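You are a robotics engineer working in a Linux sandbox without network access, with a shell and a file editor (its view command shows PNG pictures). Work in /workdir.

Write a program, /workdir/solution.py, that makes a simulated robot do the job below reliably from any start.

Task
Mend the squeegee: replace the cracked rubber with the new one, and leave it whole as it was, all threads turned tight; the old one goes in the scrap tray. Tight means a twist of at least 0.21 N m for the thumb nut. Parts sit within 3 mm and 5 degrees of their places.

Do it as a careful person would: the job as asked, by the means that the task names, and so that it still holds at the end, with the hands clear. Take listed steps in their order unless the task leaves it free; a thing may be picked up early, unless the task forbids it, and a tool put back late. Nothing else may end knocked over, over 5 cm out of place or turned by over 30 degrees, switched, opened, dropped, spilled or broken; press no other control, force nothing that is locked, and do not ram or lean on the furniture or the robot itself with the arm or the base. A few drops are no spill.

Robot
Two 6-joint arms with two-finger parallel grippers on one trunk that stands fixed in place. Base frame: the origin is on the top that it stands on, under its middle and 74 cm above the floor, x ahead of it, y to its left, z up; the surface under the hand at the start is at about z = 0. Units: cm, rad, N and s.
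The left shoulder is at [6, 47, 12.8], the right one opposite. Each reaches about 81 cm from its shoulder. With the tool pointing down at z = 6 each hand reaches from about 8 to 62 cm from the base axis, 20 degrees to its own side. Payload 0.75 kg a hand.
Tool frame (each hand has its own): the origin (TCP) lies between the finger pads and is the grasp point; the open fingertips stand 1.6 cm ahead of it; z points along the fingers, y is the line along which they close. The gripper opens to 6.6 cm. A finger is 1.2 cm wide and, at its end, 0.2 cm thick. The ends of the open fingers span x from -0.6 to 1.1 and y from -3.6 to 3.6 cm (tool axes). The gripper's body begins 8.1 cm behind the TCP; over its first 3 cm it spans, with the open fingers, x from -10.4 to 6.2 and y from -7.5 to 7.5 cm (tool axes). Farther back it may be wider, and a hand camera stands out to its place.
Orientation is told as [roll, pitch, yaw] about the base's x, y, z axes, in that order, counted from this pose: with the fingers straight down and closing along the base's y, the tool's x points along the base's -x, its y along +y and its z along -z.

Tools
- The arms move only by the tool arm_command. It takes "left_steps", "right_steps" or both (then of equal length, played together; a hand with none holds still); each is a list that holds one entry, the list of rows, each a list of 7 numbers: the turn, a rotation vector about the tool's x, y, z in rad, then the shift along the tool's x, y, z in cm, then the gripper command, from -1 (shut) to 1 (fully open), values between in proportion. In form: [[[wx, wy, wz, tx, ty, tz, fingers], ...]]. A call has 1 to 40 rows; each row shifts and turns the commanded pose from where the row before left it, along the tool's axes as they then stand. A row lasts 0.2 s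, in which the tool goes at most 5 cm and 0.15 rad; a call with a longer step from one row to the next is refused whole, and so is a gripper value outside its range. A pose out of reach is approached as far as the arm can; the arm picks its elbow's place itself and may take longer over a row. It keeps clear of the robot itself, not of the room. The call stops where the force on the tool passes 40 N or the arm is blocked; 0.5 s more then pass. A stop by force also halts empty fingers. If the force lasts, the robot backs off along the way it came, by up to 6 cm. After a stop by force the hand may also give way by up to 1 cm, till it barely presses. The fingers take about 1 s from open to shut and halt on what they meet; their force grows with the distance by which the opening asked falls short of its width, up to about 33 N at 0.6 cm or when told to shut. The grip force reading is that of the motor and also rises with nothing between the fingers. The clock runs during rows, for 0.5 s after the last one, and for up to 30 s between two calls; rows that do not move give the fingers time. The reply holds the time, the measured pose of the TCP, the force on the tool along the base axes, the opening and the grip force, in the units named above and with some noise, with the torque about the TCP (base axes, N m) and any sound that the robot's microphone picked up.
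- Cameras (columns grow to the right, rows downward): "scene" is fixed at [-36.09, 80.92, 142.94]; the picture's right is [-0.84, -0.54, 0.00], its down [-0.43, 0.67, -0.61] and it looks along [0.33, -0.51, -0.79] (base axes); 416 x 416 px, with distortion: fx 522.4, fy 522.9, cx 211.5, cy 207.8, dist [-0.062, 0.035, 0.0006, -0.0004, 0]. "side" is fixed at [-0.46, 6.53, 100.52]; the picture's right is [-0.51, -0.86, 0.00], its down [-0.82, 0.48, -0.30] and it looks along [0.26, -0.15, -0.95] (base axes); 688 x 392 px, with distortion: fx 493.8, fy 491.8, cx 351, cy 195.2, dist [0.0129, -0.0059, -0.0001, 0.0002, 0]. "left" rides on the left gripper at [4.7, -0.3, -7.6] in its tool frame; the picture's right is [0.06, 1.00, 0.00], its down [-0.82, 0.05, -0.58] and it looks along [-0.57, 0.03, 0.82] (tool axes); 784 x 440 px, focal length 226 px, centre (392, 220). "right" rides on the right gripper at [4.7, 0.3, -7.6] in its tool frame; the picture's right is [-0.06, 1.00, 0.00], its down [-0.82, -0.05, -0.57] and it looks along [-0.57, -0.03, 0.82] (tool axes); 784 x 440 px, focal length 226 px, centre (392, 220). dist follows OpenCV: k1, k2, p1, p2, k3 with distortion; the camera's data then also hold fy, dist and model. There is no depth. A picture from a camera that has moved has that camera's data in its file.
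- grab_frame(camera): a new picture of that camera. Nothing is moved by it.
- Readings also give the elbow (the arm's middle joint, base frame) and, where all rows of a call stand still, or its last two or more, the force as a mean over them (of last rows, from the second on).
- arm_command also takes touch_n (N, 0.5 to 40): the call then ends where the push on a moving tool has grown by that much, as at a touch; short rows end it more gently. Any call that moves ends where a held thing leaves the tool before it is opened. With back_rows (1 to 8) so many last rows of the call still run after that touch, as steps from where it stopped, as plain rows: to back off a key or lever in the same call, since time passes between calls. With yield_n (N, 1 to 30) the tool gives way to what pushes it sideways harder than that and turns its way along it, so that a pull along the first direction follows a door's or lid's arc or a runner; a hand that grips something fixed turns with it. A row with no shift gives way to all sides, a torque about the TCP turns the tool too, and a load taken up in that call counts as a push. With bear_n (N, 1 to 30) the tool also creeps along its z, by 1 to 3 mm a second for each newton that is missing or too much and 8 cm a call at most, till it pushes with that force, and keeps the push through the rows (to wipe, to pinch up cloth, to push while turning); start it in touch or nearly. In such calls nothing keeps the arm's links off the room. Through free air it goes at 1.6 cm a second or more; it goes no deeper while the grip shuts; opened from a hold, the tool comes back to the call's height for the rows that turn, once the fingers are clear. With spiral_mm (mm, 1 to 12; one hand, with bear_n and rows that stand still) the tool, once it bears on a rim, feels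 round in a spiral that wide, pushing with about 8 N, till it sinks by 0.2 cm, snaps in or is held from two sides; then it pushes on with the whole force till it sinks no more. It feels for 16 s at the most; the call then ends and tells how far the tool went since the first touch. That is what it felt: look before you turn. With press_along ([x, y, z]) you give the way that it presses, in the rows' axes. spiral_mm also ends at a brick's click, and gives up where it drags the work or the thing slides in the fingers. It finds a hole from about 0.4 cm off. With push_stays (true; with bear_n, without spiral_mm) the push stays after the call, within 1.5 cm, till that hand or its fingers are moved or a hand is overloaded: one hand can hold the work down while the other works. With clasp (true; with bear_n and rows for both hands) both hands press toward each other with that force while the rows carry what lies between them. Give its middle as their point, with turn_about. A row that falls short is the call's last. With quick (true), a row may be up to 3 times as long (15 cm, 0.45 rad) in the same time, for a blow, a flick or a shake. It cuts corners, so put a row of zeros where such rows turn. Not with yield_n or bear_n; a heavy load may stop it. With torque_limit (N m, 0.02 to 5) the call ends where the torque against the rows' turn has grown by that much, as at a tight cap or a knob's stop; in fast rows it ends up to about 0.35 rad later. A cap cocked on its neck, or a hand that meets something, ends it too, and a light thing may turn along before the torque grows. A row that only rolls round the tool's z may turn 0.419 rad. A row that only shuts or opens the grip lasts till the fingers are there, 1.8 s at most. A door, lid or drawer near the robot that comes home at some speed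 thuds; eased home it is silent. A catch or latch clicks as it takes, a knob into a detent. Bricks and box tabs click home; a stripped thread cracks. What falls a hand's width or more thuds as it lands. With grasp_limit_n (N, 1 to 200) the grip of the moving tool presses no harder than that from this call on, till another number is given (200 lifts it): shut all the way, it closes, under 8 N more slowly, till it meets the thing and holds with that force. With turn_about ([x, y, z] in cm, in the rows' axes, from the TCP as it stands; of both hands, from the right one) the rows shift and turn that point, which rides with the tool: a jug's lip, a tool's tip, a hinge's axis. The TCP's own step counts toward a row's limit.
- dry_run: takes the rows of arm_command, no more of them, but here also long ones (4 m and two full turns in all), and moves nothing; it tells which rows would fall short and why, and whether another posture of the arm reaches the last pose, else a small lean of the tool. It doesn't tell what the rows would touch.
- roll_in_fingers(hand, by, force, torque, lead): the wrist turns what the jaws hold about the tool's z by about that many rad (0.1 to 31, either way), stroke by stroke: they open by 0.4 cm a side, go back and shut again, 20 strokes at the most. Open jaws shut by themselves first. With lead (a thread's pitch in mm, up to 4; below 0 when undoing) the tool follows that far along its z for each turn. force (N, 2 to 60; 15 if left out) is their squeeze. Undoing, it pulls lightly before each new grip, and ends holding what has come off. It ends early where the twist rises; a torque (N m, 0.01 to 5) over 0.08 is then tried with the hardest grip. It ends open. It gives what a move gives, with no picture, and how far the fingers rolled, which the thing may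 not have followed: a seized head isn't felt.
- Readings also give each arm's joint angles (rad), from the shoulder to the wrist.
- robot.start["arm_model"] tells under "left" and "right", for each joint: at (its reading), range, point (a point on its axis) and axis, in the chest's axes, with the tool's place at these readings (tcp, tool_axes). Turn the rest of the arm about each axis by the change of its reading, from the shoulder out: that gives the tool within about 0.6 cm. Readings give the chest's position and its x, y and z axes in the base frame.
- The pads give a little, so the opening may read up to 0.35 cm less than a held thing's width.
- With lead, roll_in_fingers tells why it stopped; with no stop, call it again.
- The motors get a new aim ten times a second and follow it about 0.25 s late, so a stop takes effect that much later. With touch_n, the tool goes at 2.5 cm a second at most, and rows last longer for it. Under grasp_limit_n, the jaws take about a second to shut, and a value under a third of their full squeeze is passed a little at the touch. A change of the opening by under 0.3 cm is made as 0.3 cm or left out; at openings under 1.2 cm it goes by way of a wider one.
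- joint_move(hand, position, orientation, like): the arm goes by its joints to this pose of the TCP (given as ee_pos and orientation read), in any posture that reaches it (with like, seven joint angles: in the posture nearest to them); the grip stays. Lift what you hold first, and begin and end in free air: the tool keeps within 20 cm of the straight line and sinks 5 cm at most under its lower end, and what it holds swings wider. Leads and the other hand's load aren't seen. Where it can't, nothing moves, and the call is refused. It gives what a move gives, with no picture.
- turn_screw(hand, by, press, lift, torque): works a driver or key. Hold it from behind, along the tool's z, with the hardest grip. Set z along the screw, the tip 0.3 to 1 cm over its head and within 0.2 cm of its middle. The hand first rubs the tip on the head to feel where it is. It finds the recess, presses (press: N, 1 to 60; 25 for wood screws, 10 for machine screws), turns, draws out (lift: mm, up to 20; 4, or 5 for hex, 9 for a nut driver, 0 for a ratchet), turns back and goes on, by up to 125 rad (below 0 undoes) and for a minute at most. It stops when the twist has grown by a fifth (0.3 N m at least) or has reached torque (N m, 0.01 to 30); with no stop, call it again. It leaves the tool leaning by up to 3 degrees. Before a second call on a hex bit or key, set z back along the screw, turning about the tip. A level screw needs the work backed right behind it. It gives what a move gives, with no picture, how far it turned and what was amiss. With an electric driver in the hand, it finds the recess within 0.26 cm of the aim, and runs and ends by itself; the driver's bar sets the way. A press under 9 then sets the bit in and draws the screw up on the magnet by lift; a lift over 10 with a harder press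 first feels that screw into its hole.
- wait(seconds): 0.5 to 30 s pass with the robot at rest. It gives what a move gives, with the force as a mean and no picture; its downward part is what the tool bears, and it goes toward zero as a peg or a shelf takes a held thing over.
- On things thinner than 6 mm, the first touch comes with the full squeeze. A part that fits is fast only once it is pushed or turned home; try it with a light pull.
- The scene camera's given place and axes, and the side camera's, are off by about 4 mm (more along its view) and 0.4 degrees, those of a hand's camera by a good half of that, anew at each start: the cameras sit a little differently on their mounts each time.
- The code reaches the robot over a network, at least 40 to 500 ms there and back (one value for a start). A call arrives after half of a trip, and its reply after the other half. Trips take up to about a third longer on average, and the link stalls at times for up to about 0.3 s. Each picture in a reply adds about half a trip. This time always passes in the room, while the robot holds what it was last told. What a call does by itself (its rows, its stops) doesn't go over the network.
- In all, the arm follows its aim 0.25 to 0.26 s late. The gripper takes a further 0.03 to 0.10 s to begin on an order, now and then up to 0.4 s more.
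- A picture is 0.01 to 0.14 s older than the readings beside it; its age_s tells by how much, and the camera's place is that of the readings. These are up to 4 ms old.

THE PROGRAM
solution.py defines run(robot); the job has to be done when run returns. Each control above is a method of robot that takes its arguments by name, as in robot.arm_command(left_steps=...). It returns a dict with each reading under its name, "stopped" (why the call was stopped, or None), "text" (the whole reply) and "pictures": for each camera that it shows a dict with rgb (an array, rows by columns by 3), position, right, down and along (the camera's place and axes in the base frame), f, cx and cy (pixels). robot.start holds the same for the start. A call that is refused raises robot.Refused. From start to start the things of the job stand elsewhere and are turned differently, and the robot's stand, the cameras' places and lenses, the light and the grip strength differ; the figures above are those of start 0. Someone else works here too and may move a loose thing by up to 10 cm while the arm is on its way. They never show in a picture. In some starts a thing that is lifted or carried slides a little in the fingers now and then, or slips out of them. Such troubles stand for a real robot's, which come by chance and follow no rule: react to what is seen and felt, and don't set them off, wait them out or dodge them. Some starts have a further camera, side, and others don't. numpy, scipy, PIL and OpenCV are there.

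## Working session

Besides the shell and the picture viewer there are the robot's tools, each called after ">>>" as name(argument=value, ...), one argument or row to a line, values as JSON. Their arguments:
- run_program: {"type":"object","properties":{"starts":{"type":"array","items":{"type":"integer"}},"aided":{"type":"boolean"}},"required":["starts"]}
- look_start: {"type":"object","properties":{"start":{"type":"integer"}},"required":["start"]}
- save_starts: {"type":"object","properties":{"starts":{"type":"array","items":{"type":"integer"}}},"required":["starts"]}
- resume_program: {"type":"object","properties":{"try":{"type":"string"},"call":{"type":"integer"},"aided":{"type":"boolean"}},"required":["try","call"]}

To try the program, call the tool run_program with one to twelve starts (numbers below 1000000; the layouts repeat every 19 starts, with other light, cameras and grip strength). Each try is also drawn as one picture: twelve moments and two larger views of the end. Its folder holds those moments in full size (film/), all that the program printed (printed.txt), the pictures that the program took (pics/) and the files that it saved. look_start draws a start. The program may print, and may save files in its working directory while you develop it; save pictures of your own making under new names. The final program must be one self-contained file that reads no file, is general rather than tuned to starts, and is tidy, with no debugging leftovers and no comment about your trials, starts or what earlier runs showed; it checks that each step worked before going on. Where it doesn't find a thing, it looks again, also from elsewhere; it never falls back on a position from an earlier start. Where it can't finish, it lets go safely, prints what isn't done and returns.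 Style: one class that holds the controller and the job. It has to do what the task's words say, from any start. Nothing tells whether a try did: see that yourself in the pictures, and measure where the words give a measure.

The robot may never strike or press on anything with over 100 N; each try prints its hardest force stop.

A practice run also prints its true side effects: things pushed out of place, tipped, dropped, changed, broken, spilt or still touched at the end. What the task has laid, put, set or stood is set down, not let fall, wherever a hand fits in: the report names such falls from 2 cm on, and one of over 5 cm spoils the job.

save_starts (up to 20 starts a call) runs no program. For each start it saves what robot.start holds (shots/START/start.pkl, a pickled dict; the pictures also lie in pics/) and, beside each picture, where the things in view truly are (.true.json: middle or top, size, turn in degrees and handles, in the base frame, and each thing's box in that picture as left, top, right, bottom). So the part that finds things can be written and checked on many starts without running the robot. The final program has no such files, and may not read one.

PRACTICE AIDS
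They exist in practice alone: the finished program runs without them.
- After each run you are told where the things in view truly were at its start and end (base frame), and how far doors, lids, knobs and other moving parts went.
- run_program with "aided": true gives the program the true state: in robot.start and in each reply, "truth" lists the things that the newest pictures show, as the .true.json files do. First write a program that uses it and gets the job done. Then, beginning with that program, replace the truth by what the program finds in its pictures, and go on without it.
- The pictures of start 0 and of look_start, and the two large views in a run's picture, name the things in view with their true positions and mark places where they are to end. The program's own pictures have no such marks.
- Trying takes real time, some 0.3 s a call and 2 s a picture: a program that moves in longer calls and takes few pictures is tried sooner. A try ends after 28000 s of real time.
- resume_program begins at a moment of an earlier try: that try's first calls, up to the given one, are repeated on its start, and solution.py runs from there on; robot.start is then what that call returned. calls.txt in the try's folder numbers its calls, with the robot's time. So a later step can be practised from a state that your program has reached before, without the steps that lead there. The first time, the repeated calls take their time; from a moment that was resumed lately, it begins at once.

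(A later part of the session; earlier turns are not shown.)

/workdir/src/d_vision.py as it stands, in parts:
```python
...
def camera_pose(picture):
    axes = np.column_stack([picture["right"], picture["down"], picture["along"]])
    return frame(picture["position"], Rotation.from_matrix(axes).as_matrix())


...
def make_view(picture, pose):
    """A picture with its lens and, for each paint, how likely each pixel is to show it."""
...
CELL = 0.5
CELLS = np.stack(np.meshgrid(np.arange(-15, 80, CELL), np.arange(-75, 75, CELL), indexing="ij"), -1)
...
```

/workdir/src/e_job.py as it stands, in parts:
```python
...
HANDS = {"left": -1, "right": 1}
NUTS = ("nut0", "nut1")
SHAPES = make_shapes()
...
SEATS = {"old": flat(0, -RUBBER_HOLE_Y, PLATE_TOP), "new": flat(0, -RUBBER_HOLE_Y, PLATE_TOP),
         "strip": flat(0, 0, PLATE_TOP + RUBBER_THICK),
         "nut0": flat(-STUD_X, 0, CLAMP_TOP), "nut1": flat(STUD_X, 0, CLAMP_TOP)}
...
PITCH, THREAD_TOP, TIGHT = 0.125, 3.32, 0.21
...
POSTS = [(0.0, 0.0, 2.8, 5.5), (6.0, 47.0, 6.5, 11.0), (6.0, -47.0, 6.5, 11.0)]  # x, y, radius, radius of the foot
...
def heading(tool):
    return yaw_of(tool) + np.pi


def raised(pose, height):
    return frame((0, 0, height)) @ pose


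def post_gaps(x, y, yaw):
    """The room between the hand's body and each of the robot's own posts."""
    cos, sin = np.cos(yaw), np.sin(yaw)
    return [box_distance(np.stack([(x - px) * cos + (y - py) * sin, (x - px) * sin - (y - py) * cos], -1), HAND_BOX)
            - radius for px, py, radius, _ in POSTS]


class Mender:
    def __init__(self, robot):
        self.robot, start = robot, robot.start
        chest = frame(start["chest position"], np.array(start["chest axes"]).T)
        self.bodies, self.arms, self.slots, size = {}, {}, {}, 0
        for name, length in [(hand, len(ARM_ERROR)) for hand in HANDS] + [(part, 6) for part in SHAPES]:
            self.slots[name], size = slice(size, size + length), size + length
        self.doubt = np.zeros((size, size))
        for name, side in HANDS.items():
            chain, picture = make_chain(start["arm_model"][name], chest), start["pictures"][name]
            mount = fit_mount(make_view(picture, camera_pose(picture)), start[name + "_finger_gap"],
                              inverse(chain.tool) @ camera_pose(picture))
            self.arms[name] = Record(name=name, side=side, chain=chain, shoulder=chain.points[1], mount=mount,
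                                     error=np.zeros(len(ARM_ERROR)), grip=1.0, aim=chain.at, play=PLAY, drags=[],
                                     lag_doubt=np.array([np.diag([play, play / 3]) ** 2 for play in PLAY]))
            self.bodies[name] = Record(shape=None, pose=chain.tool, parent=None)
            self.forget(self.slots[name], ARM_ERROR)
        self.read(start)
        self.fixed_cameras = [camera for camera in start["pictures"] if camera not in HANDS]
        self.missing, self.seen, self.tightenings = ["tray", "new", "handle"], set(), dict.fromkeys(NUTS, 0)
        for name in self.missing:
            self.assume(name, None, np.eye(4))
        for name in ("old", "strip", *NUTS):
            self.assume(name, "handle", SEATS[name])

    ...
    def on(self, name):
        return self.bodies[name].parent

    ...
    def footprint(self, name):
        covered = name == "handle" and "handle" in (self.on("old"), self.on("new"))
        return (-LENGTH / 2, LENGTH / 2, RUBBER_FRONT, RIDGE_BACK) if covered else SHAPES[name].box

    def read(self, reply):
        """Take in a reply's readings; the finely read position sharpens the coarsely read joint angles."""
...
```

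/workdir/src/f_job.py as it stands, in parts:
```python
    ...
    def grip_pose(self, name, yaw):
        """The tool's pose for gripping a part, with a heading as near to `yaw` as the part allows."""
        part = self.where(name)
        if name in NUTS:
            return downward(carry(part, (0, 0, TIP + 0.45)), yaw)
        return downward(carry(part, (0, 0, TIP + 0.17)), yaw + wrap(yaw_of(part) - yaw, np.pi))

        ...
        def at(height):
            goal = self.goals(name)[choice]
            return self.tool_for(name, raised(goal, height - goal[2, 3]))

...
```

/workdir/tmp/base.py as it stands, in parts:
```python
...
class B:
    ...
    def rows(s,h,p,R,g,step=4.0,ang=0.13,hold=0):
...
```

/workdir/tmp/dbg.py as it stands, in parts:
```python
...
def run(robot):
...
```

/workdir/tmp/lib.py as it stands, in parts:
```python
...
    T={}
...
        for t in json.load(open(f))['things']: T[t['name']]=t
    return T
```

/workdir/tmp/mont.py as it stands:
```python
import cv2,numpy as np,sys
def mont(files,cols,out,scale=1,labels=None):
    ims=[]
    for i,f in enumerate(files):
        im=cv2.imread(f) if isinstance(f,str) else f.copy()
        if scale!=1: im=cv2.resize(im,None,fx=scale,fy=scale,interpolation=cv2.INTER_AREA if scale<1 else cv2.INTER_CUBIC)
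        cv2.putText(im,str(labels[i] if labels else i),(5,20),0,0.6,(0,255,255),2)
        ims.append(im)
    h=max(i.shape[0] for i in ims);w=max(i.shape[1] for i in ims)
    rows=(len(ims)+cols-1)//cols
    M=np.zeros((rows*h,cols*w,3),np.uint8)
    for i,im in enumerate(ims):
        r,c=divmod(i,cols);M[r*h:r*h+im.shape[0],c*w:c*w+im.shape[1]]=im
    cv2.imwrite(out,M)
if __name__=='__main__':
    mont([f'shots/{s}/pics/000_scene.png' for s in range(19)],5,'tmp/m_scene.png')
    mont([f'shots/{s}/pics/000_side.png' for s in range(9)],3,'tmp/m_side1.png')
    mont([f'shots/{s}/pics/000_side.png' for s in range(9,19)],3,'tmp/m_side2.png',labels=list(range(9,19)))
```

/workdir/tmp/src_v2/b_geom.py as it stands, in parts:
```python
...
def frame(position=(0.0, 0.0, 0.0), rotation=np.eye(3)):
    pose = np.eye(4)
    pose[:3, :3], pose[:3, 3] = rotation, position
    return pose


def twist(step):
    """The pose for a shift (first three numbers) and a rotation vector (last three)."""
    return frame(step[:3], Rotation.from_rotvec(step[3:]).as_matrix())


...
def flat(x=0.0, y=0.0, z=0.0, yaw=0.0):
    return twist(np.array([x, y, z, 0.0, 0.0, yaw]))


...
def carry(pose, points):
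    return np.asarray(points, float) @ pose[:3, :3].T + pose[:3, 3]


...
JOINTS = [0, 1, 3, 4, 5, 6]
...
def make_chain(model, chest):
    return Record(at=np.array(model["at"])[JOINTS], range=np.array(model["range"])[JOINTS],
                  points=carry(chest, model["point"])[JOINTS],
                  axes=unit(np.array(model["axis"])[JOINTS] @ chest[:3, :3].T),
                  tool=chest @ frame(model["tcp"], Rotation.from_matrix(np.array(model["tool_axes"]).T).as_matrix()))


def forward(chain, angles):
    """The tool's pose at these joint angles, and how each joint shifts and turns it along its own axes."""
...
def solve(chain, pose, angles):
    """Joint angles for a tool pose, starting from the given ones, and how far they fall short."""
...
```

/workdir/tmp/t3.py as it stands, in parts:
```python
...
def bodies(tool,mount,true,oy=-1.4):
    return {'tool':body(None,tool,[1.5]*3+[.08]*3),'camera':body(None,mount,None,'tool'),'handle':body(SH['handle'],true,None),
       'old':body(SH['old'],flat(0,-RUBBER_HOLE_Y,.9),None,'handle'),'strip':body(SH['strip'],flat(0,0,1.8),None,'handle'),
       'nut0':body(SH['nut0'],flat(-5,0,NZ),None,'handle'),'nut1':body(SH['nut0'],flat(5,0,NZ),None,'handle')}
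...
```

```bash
        self.move(arm, tool, 0.4, touching=True)
        self.assume(nut, "handle", on_stud)
        return False

    def screw_down(self, nut):
        """Run a nut down its stud and turn it tight."""
        arm, low, high = self.stroke_range(nut)
        self.approach(arm, nut, self.heading_for(arm, nut, low))
        seated = self.tightenings[nut] > 0
        for _ in range(30):
            left = self.height_of(nut) - CLAMP_TOP
            self.shut_on(arm, nut)
            if seated:
                if self.nip_up(arm, high):
                    self.tightenings[nut] += 1
                    self.let_go(arm, nut)
                    self.loosen("handle", 0.5)
                    return self.rise(arm)
                seated = False
            else:
                self.press(arm, 0.25)
                stopped = self.roll_to(arm, high, 0.41 if left > 0.2 else 0.15, torque_limit=0.15)
                seated = stopped is not None and left < 0.25
                if not stopped and left > 0.2:
                    arm.drags.append(arm.twist)
            self.regrip(arm, nut, low)
        raise Trouble(f"the {LABELS[nut]} doesn't get tight")

    def nip_up(self, arm, high):
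        """Turn on in small steps till the twist, beyond the wrist's own drag, has three times been over the mark."""
        drag, over = np.mean(arm.drags) if arm.drags else 0.15, 0
        self.press(arm, 0.5)
        for _ in range(16):
            if arm.side * arm.aim[5] > high:
                break
            self.send(arm, [arm.aim + np.r_[np.zeros(5), arm.side * 0.05]] * 2)
            over = over + 1 if arm.twist - drag > TIGHT else 0
            if over == 3:
                return True
        return False

    # ------------------------------------------------------------ the whole job

    def steps_left(self):
        """What remains to be done, in order, as (words, step, part)."""
        steps = [("find", self.find, name) for name in self.missing]
        if self.on("new") != "handle":
            steps += [("unscrew", self.unscrew, nut) for nut in NUTS if self.on(nut) == "handle"]
            steps += [("take off", self.take_off, "strip")] * (self.on("strip") == "handle")
        steps += [("scrap", self.deliver, "old")] * (self.on("old") != "tray")
        for name in ("new", "strip", *NUTS):
            if self.on(name) != "handle" or self.on("new") != "handle":
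                steps.append(("fit", self.deliver, name))
            if name in NUTS and self.tightenings[name] == 0:
                steps.append(("screw down", self.screw_down, name))
        return steps + [("tighten again", self.screw_down, nut) for nut in NUTS if self.tightenings[nut] < 2]

    def recover(self):
        """After trouble: free the hands, and note what they have dropped."""
        for arm in self.arms.values():
            name = self.held_by(arm)
            if name and self.grips(arm, name):
                self.rise(arm)
                self.set_aside(arm, name)
                continue
            if name:
                self.assume(name, None, flat(*self.where(name)[:2, 3], yaw=yaw_of(self.where(name))))
                self.seen.add(name)
                self.missing.append(name)
            if arm.grip == -1:
                self.set_gap(arm, arm.gap + 1.1)
            self.rise(arm)

    def run(self):
        troubles, shaken = 0, False
        while self.steps_left() and troubles < 25:
            try:
                if shaken:
                    self.recover()
                    shaken = False
                _, step, name = self.steps_left()[0]
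                step(name)
            except (Trouble, self.robot.Refused) as trouble:
                print(f"Trouble: {trouble}.")
                troubles, shaken = troubles + 1, True
        for arm in self.arms.values():
            self.park(arm)
        left = [f"{words} the {LABELS[name]}" for words, _, name in self.steps_left()]
        print("Not done: " + "; ".join(left) + "." if left else "The squeegee is mended.")


def run(robot):
    Mender(robot).run()
E
python - <<'E'
import re
p='/workdir/src/e_job.py'; s=open(p).read()
s=s.replace("ARM_SPAN, ROLL_RANGE = 59.7, 2.85\n","ARM_SPAN, ROLL_RANGE, EASY = 59.7, 2.85, 5.0\nTURNS = np.arange(12) * np.pi / 6\n")
open(p,'w').write(s)
p='/workdir/src/c_shapes.py'; s=open(p).read()
old=s[s.index("def shape(solids"):]
new='''def shape(solids, holes, box, top):
    """Solids, the round holes (x, y) in their top and their footprint, with all edge samples in one table."""
    out, paint = circle(20), solids[0].paint
    rims = [edge for solid in solids for edge in solid.rims]
    rims += [rim(out * HOLE_RADIUS + (x, y, top), np.cross(UP, out), UP, -out, paint, kind=HOLE) for x, y in holes]
    return Record(solids=solids, box=box, width=box[3] - box[2], top=top, paint=paint,
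                  edges={key: np.concatenate([edge[key] for edge in rims]) for key in rims[0]})


def bar(width, thick, hole_y, paint, kind=OUTLINE):
    return shape([block((-LENGTH / 2, -width / 2, 0), (LENGTH / 2, width / 2, thick), paint, kind=kind)],
                 [(-STUD_X, hole_y), (STUD_X, hole_y)], (-LENGTH / 2, LENGTH / 2, -width / 2, width / 2), thick)


def make_shapes():
    nut = shape([peg(0, 0, NUT_RADIUS, 0, NUT_HEIGHT, "brass", 48)], [(0, 0)], (-NUT_RADIUS, NUT_RADIUS) * 2, NUT_HEIGHT)
    plate = block((-LENGTH / 2, PLATE_FRONT, 0), (LENGTH / 2, RIDGE_BACK - 0.3, PLATE_TOP), "brown")
    ridge = block((-LENGTH / 2, RIDGE_FRONT, 0), (LENGTH / 2, RIDGE_BACK, RIDGE_TOP), "brown", RIDGE_ROUND)
    studs = [peg(x, 0, STUD_RADIUS, PLATE_TOP, STUD_TOP, "grey", 16) for x in (-STUD_X, STUD_X)]
    x, y = TRAY_LENGTH / 2, TRAY_WIDTH / 2
    return {
        "handle": shape([plate, ridge, *studs], [], (-LENGTH / 2, LENGTH / 2, PLATE_FRONT, RIDGE_BACK), RIDGE_TOP),
        "old": bar(RUBBER_WIDTH, RUBBER_THICK, RUBBER_HOLE_Y, "red"),
        "new": bar(RUBBER_WIDTH, RUBBER_THICK, RUBBER_HOLE_Y, "green"),
        "strip": bar(STRIP_WIDTH, STRIP_THICK, 0.0, "grey", LIP),
        "nut0": nut,
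        "nut1": nut,
        "tray": shape([block((-x, -y, TRAY_HEIGHT - 0.4), (x, y, TRAY_HEIGHT), "blue", 0.2)], [], (-x, x, -y, y), 2.0),
    }
'''
s=s.replace(old,new); open(p,'w').write(s)
p='/workdir/src/d_vision.py'; s=open(p).read()
s=s.replace('''def fit_mount(shots, mount):
    """Where the camera really sits on the hand, from the fingers' outlines in (view, gap) shots."""''','''def fit_mount(view, gap, mount):
    """Where the camera really sits on the hand, from the fingers' outlines."""''')
s=s.replace('''    lines = [(view, finger_points(FINGER[i] + np.linspace(*span)[:, None] * (FINGER[i + 1] - FINGER[i]), gap, side), side)
             for view, gap in shots for side in (1, -1)
             for i, span in enumerate(((0.1, 0.97, 25), (0.2, 0.8, 8), (0.03, 0.9, 25)))]''','''    lines = [(finger_points(FINGER[i] + np.linspace(*span)[:, None] * (FINGER[i + 1] - FINGER[i]), gap, side), side)
             for side in (1, -1) for i, span in enumerate(((0.1, 0.97, 25), (0.2, 0.8, 8), (0.03, 0.9, 25)))]''')
s=s.replace("for view, points, _ in lines]","for points, _ in lines]").replace("for (view, _, side), at in zip(lines","for (_, side), at in zip(lines")
s=s.replace("mount[:3, :3] @ twist(offset)[:3, :3]), np.mean(good & (abs(miss) < 0.8))","mount[:3, :3] @ twist(offset)[:3, :3])")
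s=s.replace('''def search(view, patches, allowed, period=2 * np.pi):''','''def in_range(view):
    """The cells that a camera sees steeply enough."""
    return np.linalg.norm(CELLS - view.pose[:2, 3], axis=-1) < 1.3 * view.pose[2, 3]


def not_bare(view):
    """The cells that show neither the bare top nor something as dark as the robot."""
    pixels = project(view, carry(inverse(view.pose), np.dstack([CELLS, np.zeros(CELLS.shape[:2])])))
    light, grey = sample(view.light, pixels), sample(view.paint[PAINT_NAMES.index("grey")], pixels) > 0.4
    usual = np.median(light[grey & (light > 4) & (np.linalg.norm(CELLS - (25, 0), axis=-1) < 35)])
    return ~grey & (light > usual - 0.6) | (light > usual + 0.25)


def search(view, patches, allowed):''')
s=s.replace('''    for yaw in np.arange(0, period, np.pi / 45):''','''    symmetric = len(patches) == 1 and sum(patches[0][4:]) == 0
    for yaw in np.arange(45 if symmetric else 90) * np.pi / 45:''')
open(p,'w').write(s)
E
cat > tmp/dbg.py <<'E'

import pickle, time, traceback
np.set_printoptions(precision=3, suppress=True, linewidth=200)
def log(*a):
    with open('log.txt', 'a') as f: print(*a, file=f)
def draw(view,fit,S=2):
    im=cv2.resize(np.clip(view.rgb,0,255).astype(np.uint8)[...,::-1],None,fx=S,fy=S,interpolation=cv2.INTER_CUBIC)
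    m=cv2.resize(view.clear,None,fx=S,fy=S)<.5
    im[m]=im[m]*np.array([1,.7,.7])
    e=getattr(fit,'edges',None)
    if e is not None:
        for i,p in enumerate(e.pixel):
            cv2.circle(im,(int((p[0]+.5)*S*16-8),int((p[1]+.5)*S*16-8)),20,(255,255,0) if e.met[i] else (255,0,255),-1,cv2.LINE_AA,4)
    return im
class Spy:
    def __init__(s, robot, n=0):
        s.robot=robot; s.start=robot.start; s.Refused=robot.Refused; s.n=n; s.last=robot.start; s.pic=None; s.truth=None
    def __getattr__(s, name):
        f=getattr(s.robot,name)
        def call(**k):
            s.n+=1
            r=f(**k)
            if name=='grab_frame':
                s.pic=r['pictures'][k['camera']]; s.truth=r.get('truth'); log(f'#{s.n} grab',k['camera']); return r
            if name=='dry_run': return r
            s.last=r
            h='left' if ('left_steps' in k or k.get('hand')=='left') else 'right'
            o={a:b for a,b in k.items() if not a.endswith('_steps')}
            extra=[l for l in r['text'].split('\n') if not l.startswith(('time','left','right','chest'))]
            log(f'#{s.n} t={r["time"]} {h[0]}',len(k[h+'_steps'][0]) if h+'_steps' in k else name,o or '','pos',r[h+'_ee_pos'],'q6',r[h+'_joint angles'][6],'F',r[h+'_contact_force'],'Tz',r[h+'_ft_torque'][2],'gap',r[h+'_finger_gap'],r[h+'_gripper_force'],'STOP' if r['stopped'] else '',r['stopped'] or '',extra or '')
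            return r
        return call
def short(P):
    return np.r_[P[:3,3],np.degrees(Rotation.from_matrix(P[:3,:3]).as_euler('xyz'))].round(2).tolist()
def tally(fit,n):
    e=fit.edges; own=e.owner==n
    return '+'.join(f'{e.met[own&(e.lengthwise==w)].sum()}/{(own&(e.lengthwise==w)).sum()}' for w in (True,False))
def state_of(s):
    d={k:v for k,v in vars(s).items() if k!='robot'}
    d['bodies']={n:Record(**{**vars(b),'shape':b.shape and True}) for n,b in s.bodies.items()}
    return pickle.dumps(d)
def restore_state(cls,data,robot=None):
    s=cls.__new__(cls); vars(s).update(pickle.loads(data)); s.robot=robot
    for n,b in s.bodies.items():
        if b.shape: b.shape=SHAPES[n]
    return s
class Debug(Mender):
    def view_from(s,arm):
        v=super().view_from(arm)
        pic=dict(s.robot.pic); pic['rgb']=cv2.imencode('.png',pic['rgb'],[cv2.IMWRITE_PNG_COMPRESSION,1])[1]
        pickle.dump((arm.name,pic,state_of(s)),open(f'v{s.robot.n:04d}.pkl','wb'))
        for t in s.robot.truth or []:
            if 'leaflet' not in t['name'] and 'centre' in t: log('      TRUE',t['name'],t.get('centre'),t.get('yaw'),t.get('tilt'),t.get('foot_top_z'))
        return v
    def match(s,arm,view,root,guess=None):
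        fit=super().match(arm,view,root,guess)
        if fit is None: log('   fit',root,'NONE'); return fit
        log('   fit',root,'guess' if guess is not None else '',{n:tally(fit,n) for n in fit.parts},'tool',fit.steps[:6].round(2))
        return fit
    def accept(s,arm,fit):
        super().accept(arm,fit)
        for n in fit.parts:
            if (fit.edges.owner==n).any():
                b=s.bodies[n]
                log('      ',n,b.parent,short(b.pose),*(['on handle',short(inverse(s.where('handle'))@s.where(n))] if b.parent==arm.name and 'handle' in fit.parts else []))
    def move(s,arm,pose,*a,**k):
        super().move(arm,pose,*a,**k)
        m=untwist(inverse(pose)@s.where(arm.name))
        log('     to',pose[:3,3].round(2),'miss',(m[:3]*10).round(1),'mm',(m[3:]*1e3).round(0))
def _traced(name):
    f=getattr(Mender,name)
    def g(s,*a,**k):
        words=[getattr(x,'name',x) if not isinstance(x,(np.ndarray,list)) else '..' for x in a]
        log(f'== {name}',*words,f'@{s.robot.n}')
        if name in ('find','unscrew','take_off','deliver','screw_down','recover'): open(f's{s.robot.n:04d}.pkl','wb').write(state_of(s))
        try: r=f(s,*a,**k)
        except Trouble as e:
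            if not getattr(e,'told',0): log('!! TROUBLE in',name,e); e.told=1
            raise
        if name in ('free_spot',): log('   ->',short(r))
        if name in ('plan','stroke_range','sight','comes_off','nip_up'): log('   ->',[getattr(x,'name',x) for x in r] if isinstance(r,tuple) else r)
        return r
    setattr(Debug,name,g)
for _n in ('find','unscrew','take_off','deliver','screw_down','recover','plan','free_spot','approach','set_down','peek','slip_on','stroke_range','sight','comes_off','nip_up'): _traced(_n)
def run(robot):
    if RESUME: restore_state(Debug,open(RESUME[0],'rb').read(),Spy(robot,RESUME[1])).run()
    else: Debug(Spy(robot)).run()
E
cat > tmp/mk.sh <<'E'
#!/bin/bash
# mk.sh            -> clean solution ; mk.sh d [rundir call] -> with logging (and resume state)
cd /workdir
if [ "$1" = d ]; then
  cat src/*.py tmp/dbg.py > solution.py
  if [ -n "$2" ]; then printf "RESUME=('/workdir/runs/%s/s%04d.pkl',%d)\n" $2 $3 $3 >> solution.py; else echo "RESUME=None" >> solution.py; fi
else cat src/*.py > solution.py; fi
python -c "import ast;ast.parse(open('solution.py').read())"
E
cat > tmp/lib.py <<'E'
import glob,pickle,sys,json,time
for _f in sorted(glob.glob('/workdir/src/*.py')): pass
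exec(compile(''.join(open(_f).read() for _f in sorted(glob.glob('/workdir/src/*.py'))+['/workdir/tmp/dbg.py']),'all','exec'))
sys.path.insert(0,'/workdir/tmp')
from mont import mont
def log(*a): print(*a)
def reading(r,h): return frame(r[h+'_ee_pos'],Rotation.from_euler('xyz',r[h+'_orientation']).as_matrix()@POINTING_DOWN)
def restore(run,n):
    name,pic,state=pickle.load(open(f'/workdir/runs/{run}/v{int(n):04d}.pkl','rb'))
    pic['rgb']=cv2.imdecode(pic['rgb'],1)
    s=restore_state(Mender,state); arm=s.arms[name]
    v=make_view(pic,s.where(name)@arm.mount); mask_fingers(v,arm.mount,arm.gap)
    return s,arm,v
def report(fit):
    if fit is None: print('none'); return
    for n in fit.parts:
        if (fit.edges.owner==n).any(): print('   ',n,fit.bodies[n].parent,tally(fit,n),short(fit.bodies[n].pose))
def truths(st):
    T={}
    for f in glob.glob(f'/workdir/shots/{st}/pics/*.true.json'):
        for t in json.load(open(f))['things']: T[t['name']]=t
    return T
E
cat > tmp/refit.py <<'E'
exec(open('/workdir/tmp/lib.py').read())
ims=[]
for p in sys.argv[2:]:
    run=sys.argv[1]
    if '/' in p: run,p=p.split('/')
    n,root=p.split(':') if ':' in p else (p,'handle')
    s,arm,v=restore(run,n)
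    fit=s.match(arm,v,s.root(root)); print(p); report(fit); ims.append(draw(v,fit)[:760,200:1400])
mont(ims,2 if len(ims)>1 else 1,'/workdir/tmp/m1.png',0.7 if len(ims)>1 else 1,labels=sys.argv[2:])
E
cat > tmp/t11.py <<'E'
exec(open('/workdir/tmp/lib.py').read())
ims=[]
for st in range(19):
    d=pickle.load(open(f'shots/{st}/start.pkl','rb')); im=np.zeros(CELLS.shape[:2]+(3,),np.uint8)
    for k,c in enumerate(('scene','side')):
        pic=d['pictures'][c]; v=make_view(pic,camera_pose(pic))
        m=cv2.morphologyEx(not_bare(v).astype(np.uint8),cv2.MORPH_OPEN,np.ones((4,4),np.uint8))
        im[...,1+k]=m*255
    T=truths(st)
    for n,t in T.items():
        if n in ('squeegee leaflet','scrap','new rubber','squeegee handle'):
            P=flat(*t.get('centre',t.get('top'))[:2],0,np.radians(t['yaw'])); a,b=np.array(t['size'][:2])/2
            q=carry(P,[(a,b,0),(a,-b,0),(-a,-b,0),(-a,b,0)])[:,:2]; q=(q-CELLS[0,0])/CELL
            cv2.polylines(im,[q[:,::-1].round().astype(np.int32)],True,(255,80,80),1)
    ims.append(im[::-1,::-1].copy())
mont(ims,5,'tmp/m1.png')
E
tmp/mk.sh d && python tmp/t11.py
```

```text
(no output)
```

View /workdir/tmp/m1.png

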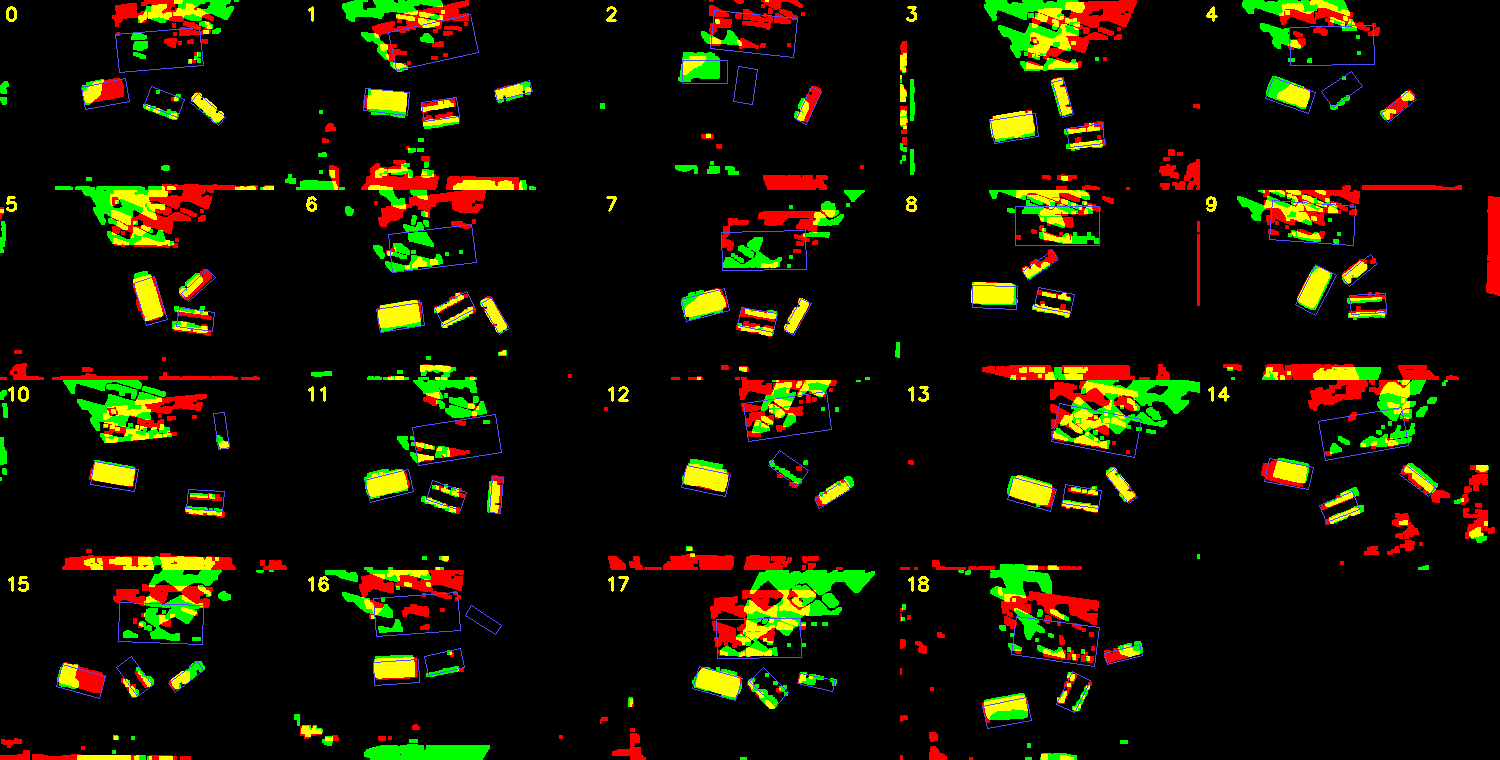

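>>> run_program(
  starts=[0,9],
  aided=true,
)

```text
start 0: the program crashed; ended at 9 s after 5 calls; force stops 0; side effects: none; picture: runs/014_start0/film.png
truly, at the start (base frame, cm): squeegee handle middle [28.7, -7.6, 2.2], turned -112.0 degrees; new rubber middle [24.9, -29.3, 0.5], turned -131.0 degrees; clamp strip middle [25.7, -6.5, 2.2], turned -112.0 degrees; thumb nut middle [27.5, -1.8, 3.3], turned -112.0 degrees; thumb nut middle [23.8, -11.1, 3.3], turned -112.0 degrees; cracked rubber middle [24.4, -5.9, 1.4], turned -112.0 degrees; scrap top [32.6, 21.9, 0.4], turned -79.0 degrees; scrap tray middle [32.6, 21.9, 1.3], turned -79.0 degrees; squeegee leaflet middle [54.8, -5.0, 13.3], turned -85.0 degrees
truly, at the end (base frame, cm): squeegee handle middle [28.7, -7.6, 2.2], turned -112.0 degrees; new rubber middle [24.9, -29.3, 0.5], turned -131.0 degrees; clamp strip middle [25.7, -6.5, 2.2], turned -112.0 degrees; thumb nut middle [27.5, -1.8, 3.3], turned -112.0 degrees; thumb nut middle [23.8, -11.1, 3.3], turned -112.0 degrees; cracked rubber middle [24.4, -5.9, 1.4], turned -112.0 degrees; scrap top [32.6, 21.9, 0.4], turned -79.0 degrees; scrap tray middle [32.6, 21.9, 1.3], turned -79.0 degrees; squeegee leaflet middle [54.8, -5.0, 13.3], turned -85.0 degrees
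Traceback (most recent call last):
  File "solution.py", line 1356, in run
    else: Debug(Spy(robot)).run()
          ~~~~~~~~~~~~~~~~~~~~~^^
  File "solution.py", line 1258, in run
    step(name)
    ~~~~^^^^^^
  File "solution.py", line 1345, in g
    try: r=f(s,*a,**k)
           ~^^^^^^^^^^
  File "solution.py", line 905, in find
    if self.sight(arm, name):
       ~~~~~~~~~~^^^^^^^^^^^
  File "solution.py", line 1345, in g
    try: r=f(s,*a,**k)
           ~^^^^^^^^^^
  File "solution.py", line 860, in sight
    fit = max(fits, key=lambda fit: agreement(fit, name) - 0.03 * fits.index(fit))
  File "solution.py", line 860, in <lambda>
    fit = max(fits, key=lambda fit: agreement(fit, name) - 0.03 * fits.index(fit))
                                                                  ~~~~~~~~~~^^^^^
ValueError: The truth value of an array with more than one element is ambiguous. Use a.any() or a.all()

start 9: the program crashed; ended at 9 s after 5 calls; force stops 0; side effects: none; picture: runs/014_start9/film.png
truly, at the start (base frame, cm): squeegee handle middle [22.7, -9.4, 2.2], turned -86.0 degrees; new rubber middle [39.5, -5.2, 0.5], turned 129.0 degrees; clamp strip middle [19.5, -9.6, 2.2], turned -86.0 degrees; thumb nut middle [19.2, -4.6, 3.3], turned -86.0 degrees; thumb nut middle [19.8, -14.6, 3.3], turned -86.0 degrees; cracked rubber middle [18.1, -9.7, 1.4], turned -86.0 degrees; scrap top [29.7, 16.9, 0.4], turned 153.0 degrees; scrap tray middle [29.7, 16.9, 1.3], turned 153.0 degrees; squeegee leaflet middle [63.2, 18.4, 13.3], turned -94.0 degrees
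truly, at the end (base frame, cm): squeegee handle middle [22.7, -9.4, 2.2], turned -86.0 degrees; new rubber middle [39.5, -5.2, 0.5], turned 129.0 degrees; clamp strip middle [19.5, -9.6, 2.2], turned -86.0 degrees; thumb nut middle [19.2, -4.6, 3.3], turned -86.0 degrees; thumb nut middle [19.8, -14.6, 3.3], turned -86.0 degrees; cracked rubber middle [18.1, -9.7, 1.4], turned -86.0 degrees; scrap top [29.7, 16.9, 0.4], turned 153.0 degrees; scrap tray middle [29.7, 16.9, 1.3], turned 153.0 degrees; squeegee leaflet middle [63.2, 18.4, 13.3], turned -94.0 degrees
Traceback (most recent call last):
  File "solution.py", line 1356, in run
    else: Debug(Spy(robot)).run()
          ~~~~~~~~~~~~~~~~~~~~~^^
  File "solution.py", line 1258, in run
    step(name)
    ~~~~^^^^^^
  File "solution.py", line 1345, in g
    try: r=f(s,*a,**k)
           ~^^^^^^^^^^
  File "solution.py", line 905, in find
    if self.sight(arm, name):
       ~~~~~~~~~~^^^^^^^^^^^
  File "solution.py", line 1345, in g
    try: r=f(s,*a,**k)
           ~^^^^^^^^^^
  File "solution.py", line 860, in sight
    fit = max(fits, key=lambda fit: agreement(fit, name) - 0.03 * fits.index(fit))
  File "solution.py", line 860, in <lambda>
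    fit = max(fits, key=lambda fit: agreement(fit, name) - 0.03 * fits.index(fit))
                                                                  ~~~~~~~~~~^^^^^
ValueError: The truth value of an array with more than one element is ambiguous. Use a.any() or a.all()
```

```bash
cd /workdir && python - <<'E'
p='/workdir/src/e_job.py'; s=open(p).read()
s=s.replace("        fit = max(fits, key=lambda fit: agreement(fit, name) - 0.03 * fits.index(fit))\n","        fit = fits[np.argmax([agreement(fit, name) - 0.03 * rank for rank, fit in enumerate(fits)])]\n")
open(p,'w').write(s)
E
cat > tmp/mock.py <<'E'
"""Kinematic stand-in with ideal vision: checks the job's logic and planning only."""
exec(open('/workdir/tmp/lib.py').read())
class Refused(Exception): pass
class Mock:
    Refused=Refused
    def __init__(s,st):
        s.start=pickle.load(open(f'/workdir/shots/{st}/start.pkl','rb')); d=s.start
        chest=frame(d["chest position"], np.array(d["chest axes"]).T)
        s.ch={h:make_chain(d['arm_model'][h],chest) for h in HANDS}; s.q={h:s.ch[h].at.copy() for h in HANDS}; s.gap={h:6.6 for h in HANDS}
        s.t=0; s.n=0; s.job=None; s.tz=0; s.bad=[]
    def reply(s,stopped=None):
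        r={'stopped':stopped}
        for h in HANDS:
            a=np.zeros(7); a[JOINTS]=s.q[h]; r[h+'_joint angles']=a; r[h+'_ee_pos']=forward(s.ch[h],s.q[h])[0][:3,3]; r[h+'_finger_gap']=s.gap[h]; r[h+'_ft_torque']=[0,0,s.tz]
        return r
    def grab_frame(s,camera): s.t+=.3; return {'pictures':s.start['pictures']}
    def arm_command(s,torque_limit=None,**k):
        (key,rows),=k.items(); h=key[:-6]; s.t+=.8+.2*len(rows[0]); s.n+=1; J=s.job; stop=None; s.tz=0
        for r in rows[0]:
            P=forward(s.ch[h],s.q[h])[0]@twist(np.r_[r[3:6],r[:3]]); q0=s.q[h]
            if abs(np.array(r[:6])).max()>0: s.q[h],short=solve(s.ch[h],P,s.q[h])
            if abs(s.q[h][5])>3.05 or s.q[h][2]<0.3: s.bad.append(('joint',s.q[h].round(2).tolist()))
            g=min(post_gaps(*P[:2,3],heading(P)))
            if g<-0.5: s.bad.append(('post',round(g,1),P[:2,3].round(0).tolist()))
            want=3.3*(r[6]+1)
            near=[n for n in ('nut0','nut1','strip','old','new') if np.linalg.norm(J.grip_pose(n,0)[:3,3]-P[:3,3])<(1.2 if n in NUTS else .6) or J.on(n)==h]
            s.gap[h]=max(want,SHAPES[near[0]].width-.2) if near else want
            if near and want==0 and near[0] in NUTS and J.on(near[0])=='handle':
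                b=J.bodies[near[0]]; z=b.pose[2,3]-HANDS[h]*(s.q[h][5]-q0[5])*PITCH/2/np.pi
                b.pose=raised(SEATS[near[0]],np.clip(z,2.6,3.32)-2.6)
                if z<2.6:
                    s.tz=.5
                    if torque_limit: stop='torque'; break
        return s.reply(stop)
class Ideal(Mender):
    def view_from(s,arm): return None
    def match(s,arm,view,root,guess=None): return Record(bodies=s.bodies)
    def accept(s,arm,fit): pass
    def sight(s,arm,name): return True
    def leads(s,name): yield s.truth[name]
    def fixed_views(s): return s.views
    def room_map(s):
        if not hasattr(s,'wide'): s.wide=super().room_map()[1]
        v,s.views=s.views,[]; room=super().room_map()[0]; s.views=v
        return room,s.wide
    def plan(s,*a):
        r=super().plan(*a); s.notes.append(f'{a[0]}:{r[0].name[0]}'+('' if r[2] else '*')); return r
    def free_spot(s,arm,name,goals):
        r=super().free_spot(arm,name,goals); s.spots.append((name,r)); return r
    def stroke_range(s,nut):
        r=super().stroke_range(nut); s.notes.append(f'{nut}:{r[0].name[0]}[{r[1]:.1f},{r[2]:.1f}]'); return r
agreement=lambda fit,name:1.0
def one(st):
    m=Mock(st); J=Ideal(m); m.job=J; T=truths(st); J.notes=[]; J.spots=[]
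    P=lambda t:flat(*t.get('centre',t.get('top'))[:2],0,np.radians(t['yaw']))
    J.truth={'handle':P(T['clamp strip']),'new':P(T['new rubber']),'tray':P(T['scrap'])}
    J.views=[make_view(p,camera_pose(p)) for c,p in m.start['pictures'].items() if c in ('scene',)]
    J.run(); print(st,'t',round(m.t),'calls',m.n,' '.join(J.notes),m.bad[:3],len(m.bad),flush=True)
    im=np.repeat((np.clip(J.wide,0,11)*10).astype(np.uint8)[...,None],3,2)
    def box(P,b,c):
        q=(carry(P,[(b[0],b[2],0),(b[1],b[2],0),(b[1],b[3],0),(b[0],b[3],0)])[:,:2]-CELLS[0,0])/CELL
        cv2.polylines(im,[q[:,::-1].round().astype(np.int32)],True,c,1)
    for n,p in J.truth.items(): box(p,J.footprint(n),(255,160,0))
    if 'squeegee leaflet' in T: box(P(T['squeegee leaflet']),(-21,21,-9.6,9.6),(255,255,255))
    for x,y,_,r in POSTS: box(flat(x,y),(-r*.9,r*.9)*2,(0,0,0))
    for n,p in J.spots: box(p,SHAPES[n].box,(0,255,255) if n in NUTS else (0,255,0) if n=='strip' else (0,0,255))
    return im[::-1,::-1].copy()
if __name__=='__main__':
    from multiprocessing import Pool
    sts=[int(a) for a in sys.argv[1:]] or range(19)
    mont(Pool(2).map(one,sts),5,'/workdir/tmp/m1.png',labels=list(sts))
E
OMP_NUM_THREADS=1 timeout 560 python tmp/mock.py 2>&1 | tail -70 | cut -c1-330
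```

```text
Trouble: the first thumb nut doesn't get tight.
Trouble: the first thumb nut doesn't get tight.
Trouble: the first thumb nut doesn't get tight.
Trouble: the first thumb nut doesn't get tight.
Trouble: the first thumb nut doesn't get tight.
Trouble: the first thumb nut doesn't get tight.
Trouble: the first thumb nut doesn't get tight.
Trouble: the first thumb nut doesn't get tight.
Trouble: the first thumb nut doesn't get tight.
Trouble: the first thumb nut doesn't get tight.
Trouble: the first thumb nut doesn't get tight.
Trouble: the first thumb nut doesn't get tight.
Trouble: the first thumb nut doesn't get tight.
Trouble: the first thumb nut doesn't get tight.
Not done: screw down the first thumb nut; fit the second thumb nut; screw down the second thumb nut; tighten again the first thumb nut; tighten again the second thumb nut.
16 t 11549 calls 5575 nut0:l[-2.9,2.9] nut1:r[-2.9,2.9] strip:l old:l new:r strip:r nut0:l nut0:l[-2.9,2.9] nut0:l[-2.9,2.9] nut0:l[-2.9,2.9] nut0:l[-2.9,2.9] nut0:l[-2.9,2.9] nut0:l[-2.9,2.9] nut0:l[-2.9,2.9] nut0:l[-2.9,2.9] nut0:l[-2.9,2.9] nut0:l[-2.9,2.9] nut0:l[-2.9,2.9] nut0:l[-2.9,2.9] nut0:l[-2.9,2.9] nut0:l[-2.9,2.9] n
Trouble: the first thumb nut doesn't get tight.
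Trouble: the first thumb nut doesn't get tight.
Trouble: the first thumb nut doesn't get tight.
Trouble: the first thumb nut doesn't get tight.
Trouble: the first thumb nut doesn't get tight.
Trouble: the first thumb nut doesn't get tight.
Trouble: the first thumb nut doesn't get tight.
Trouble: the first thumb nut doesn't get tight.
Trouble: the first thumb nut doesn't get tight.
Trouble: the first thumb nut doesn't get tight.
Trouble: the first thumb nut doesn't get tight.
Trouble: the first thumb nut doesn't get tight.
Trouble: the first thumb nut doesn't get tight.
Trouble: the first thumb nut doesn't get tight.
Trouble: the first thumb nut doesn't get tight.
Trouble: the first thumb nut doesn't get tight.
Trouble: the first thumb nut doesn't get tight.
Trouble: the first thumb nut doesn't get tight.
Trouble: the first thumb nut doesn't get tight.
Trouble: the first thumb nut doesn't get tight.
Trouble: the first thumb nut doesn't get tight.
Trouble: the first thumb nut doesn't get tight.
Trouble: the first thumb nut doesn't get tight.
Trouble: the first thumb nut doesn't get tight.
Trouble: the first thumb nut doesn't get tight.
Not done: screw down the first thumb nut; fit the second thumb nut; screw down the second thumb nut; tighten again the first thumb nut; tighten again the second thumb nut.
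17 t 11879 calls 5933 nut0:r[-2.9,2.9] nut1:r[-2.9,2.9] strip:r old:l new:r strip:r nut0:r nut0:r[-2.9,2.9] nut0:r[-2.9,2.9] nut0:r[-2.9,2.9] nut0:r[-2.9,2.9] nut0:r[-2.9,2.9] nut0:r[-2.9,2.9] nut0:r[-2.9,2.9] nut0:r[-2.9,2.9] nut0:r[-2.9,2.9] nut0:r[-2.9,2.9] nut0:r[-2.9,2.9] nut0:r[-2.9,2.9] nut0:r[-2.9,2.9] nut0:r[-2.9,2.9] n
Trouble: the first thumb nut doesn't get tight.
Trouble: the first thumb nut doesn't get tight.
Trouble: the first thumb nut doesn't get tight.
Trouble: the first thumb nut doesn't get tight.
Trouble: the first thumb nut doesn't get tight.
Trouble: the first thumb nut doesn't get tight.
Trouble: the first thumb nut doesn't get tight.
Trouble: the first thumb nut doesn't get tight.
Trouble: the first thumb nut doesn't get tight.
Trouble: the first thumb nut doesn't get tight.
Trouble: the first thumb nut doesn't get tight.
Trouble: the first thumb nut doesn't get tight.
Trouble: the first thumb nut doesn't get tight.
Trouble: the first thumb nut doesn't get tight.
Trouble: the first thumb nut doesn't get tight.
Trouble: the first thumb nut doesn't get tight.
Trouble: the first thumb nut doesn't get tight.
Trouble: the first thumb nut doesn't get tight.
Trouble: the first thumb nut doesn't get tight.
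Trouble: the first thumb nut doesn't get tight.
Trouble: the first thumb nut doesn't get tight.
Trouble: the first thumb nut doesn't get tight.
Trouble: the first thumb nut doesn't get tight.
Trouble: the first thumb nut doesn't get tight.
Trouble: the first thumb nut doesn't get tight.
Not done: screw down the first thumb nut; fit the second thumb nut; screw down the second thumb nut; tighten again the first thumb nut; tighten again the second thumb nut.
18 t 13270 calls 7252 nut0:r[-2.9,2.9] nut1:r[-2.9,2.9] strip:r old:r* old:l new:r strip:r nut0:r nut0:r[-2.9,2.9] nut0:r[-2.9,2.9] nut0:r[-2.9,2.9] nut0:r[-2.9,2.9] nut0:r[-2.9,2.9] nut0:r[-2.9,2.9] nut0:r[-2.9,2.9] nut0:r[-2.9,2.9] nut0:r[-2.9,2.9] nut0:r[-2.9,2.9] nut0:r[-2.9,2.9] nut0:r[-2.9,2.9] nut0:r[-2.9,2.9] nut0:r[-2.9
```

```bash
cd /workdir && sed -i 's/<(1.2 if n in NUTS else .6) or J.on(n)==h\]/<(2.8 if n in NUTS else .6) or J.on(n)==h]/' tmp/mock.py && OMP_NUM_THREADS=1 timeout 560 python tmp/mock.py 2>&1 | sed 's/\[-2.9,2.9\]//g' | uniq -c | grep -v mended | tail -40 | cut -c1-400
```

```text
      1 0 t 774 calls 361 nut0:r nut1:r strip:r old:l new:r strip:r nut0:r nut0:r nut1:r nut1:r nut0:r nut1:r [] 0
      1 3 t 828 calls 377 nut0:r nut1:r strip:r old:r* old:l new:r strip:r nut0:r nut0:r nut1:r nut1:r nut0:r nut1:r [] 0
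      1 1 t 789 calls 361 nut0:l nut1:l strip:l old:l new:r strip:l nut0:l nut0:l nut1:l nut1:l nut0:l nut1:l [] 0
      1 4 t 837 calls 369 nut0:l nut1:r strip:l old:l new:r strip:l nut0:l nut0:l nut1:r nut1:r nut0:l nut1:r [] 0
      1 2 t 816 calls 378 nut0:r nut1:r strip:r old:r* old:l new:r strip:r nut0:r nut0:r nut1:r nut1:r nut0:r nut1:r [] 0
      1 5 t 794 calls 361 nut0:r nut1:r strip:r old:r new:r strip:r nut0:r nut0:r nut1:r nut1:r nut0:r nut1:r [] 0
      1 6 t 853 calls 405 nut0:r[-1.1,2.9] nut1:r strip:l old:l new:r strip:l nut0:r nut0:r[-1.1,2.9] nut1:r nut1:r nut0:r[-1.1,2.9] nut1:r [] 0
      1 9 t 812 calls 375 nut0:r nut1:r strip:r old:r* old:l new:r strip:r nut0:r nut0:r nut1:r nut1:r nut0:r nut1:r [] 0
      1 7 t 966 calls 495 nut0:l[-2.9,0.6] nut1:r[-0.1,2.9] strip:r old:l new:r strip:r nut0:l nut0:l[-2.9,0.6] nut1:r nut1:r[-0.1,2.9] nut0:r[-0.9,2.9] nut1:r[-0.1,2.9] [] 0
      1 10 t 847 calls 402 nut0:r nut1:r[-2.1,2.1] strip:r old:r* old:l new:r strip:r nut0:r nut0:r nut1:r nut1:r[-2.1,2.1] nut0:r nut1:r[-2.1,2.1] [] 0
      1 8 t 779 calls 361 nut0:r nut1:r strip:r old:l new:l strip:r nut0:r nut0:r nut1:r nut1:r nut0:r nut1:r [] 0
      1 11 t 781 calls 361 nut0:l nut1:l strip:l old:l new:r strip:l nut0:l nut0:l nut1:l nut1:l nut0:l nut1:l [] 0
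      1 12 t 811 calls 375 nut0:r nut1:r strip:r old:r* old:l new:r strip:r nut0:r nut0:r nut1:r nut1:r nut0:r nut1:r [] 0
      1 15 t 812 calls 376 nut0:l nut1:l strip:l old:l new:r* new:l strip:l nut0:l nut0:l nut1:l nut1:l nut0:l nut1:l [('joint', [0.98, 0.83, 0.28, 0.0, 2.04, 0.98])] 1
      1 16 t 832 calls 369 nut0:l nut1:r strip:l old:l new:r strip:r nut0:l nut0:l nut1:r nut1:r nut0:l nut1:r [] 0
      1 17 t 785 calls 361 nut0:r nut1:r strip:r old:l new:r strip:r nut0:r nut0:r nut1:r nut1:r nut0:r nut1:r [] 0
      1 18 t 814 calls 375 nut0:r nut1:r strip:r old:r* old:l new:r strip:r nut0:r nut0:r nut1:r nut1:r nut0:r nut1:r [] 0
```

View /workdir/tmp/m1.png

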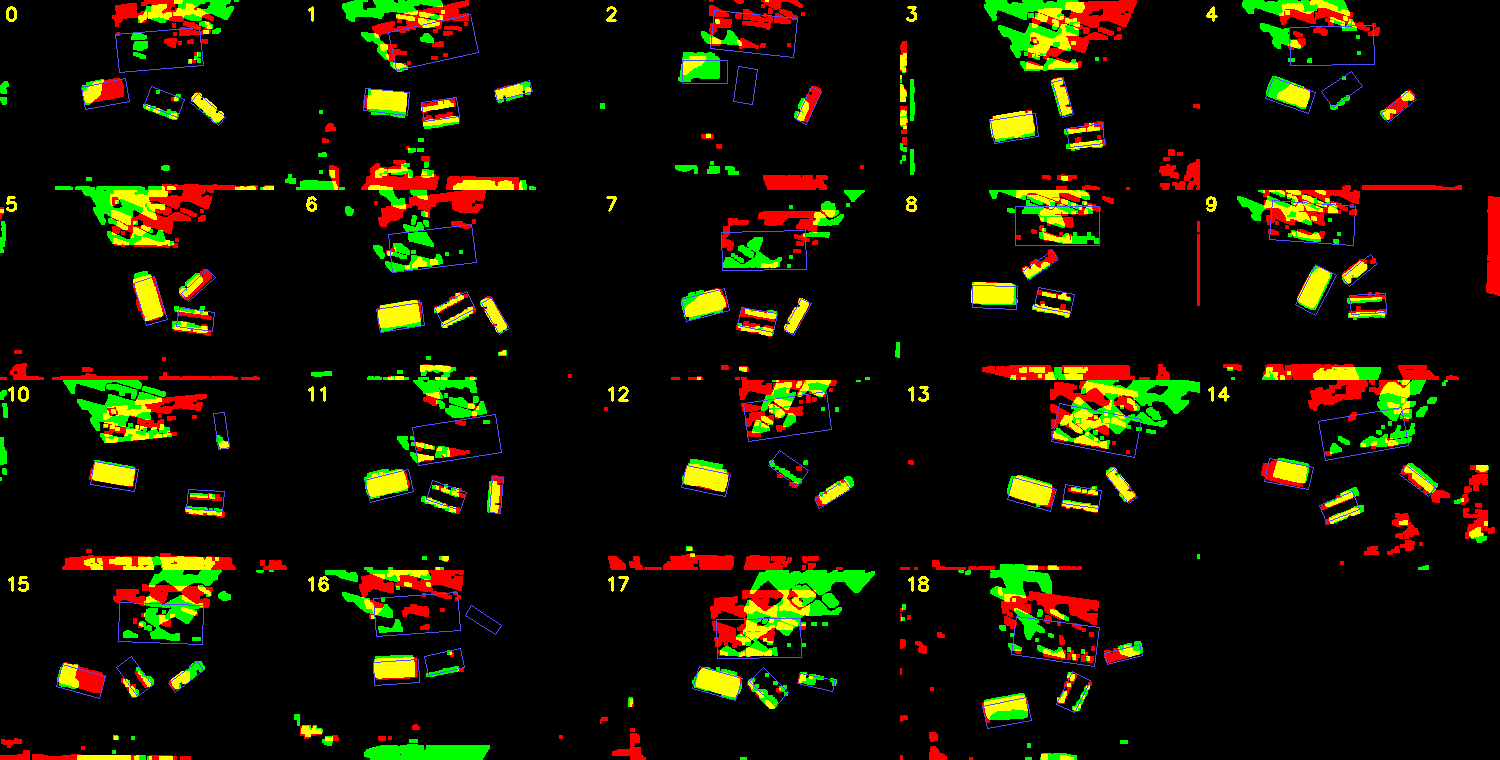

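```bash
cd /workdir && time (OMP_NUM_THREADS=1 timeout 200 python tmp/mock.py 13 14 2>&1 | sed 's/\[-2.9,2.9\]//g' | uniq -c | tail -30 | cut -c1-400)
```

```text
      1 The squeegee is mended.
      1 14 t 948 calls 480 nut0:l[-2.9,0.1] nut1:l[-2.9,1.1] strip:l old:l new:r strip:l nut0:l nut0:l[-2.9,0.1] nut1:l nut1:l[-2.9,1.1] nut0:l[-2.9,0.1] nut1:l[-2.9,1.1] [] 0
real	3m20.022s
user	0m0.284s
sys	0m0.101s
```

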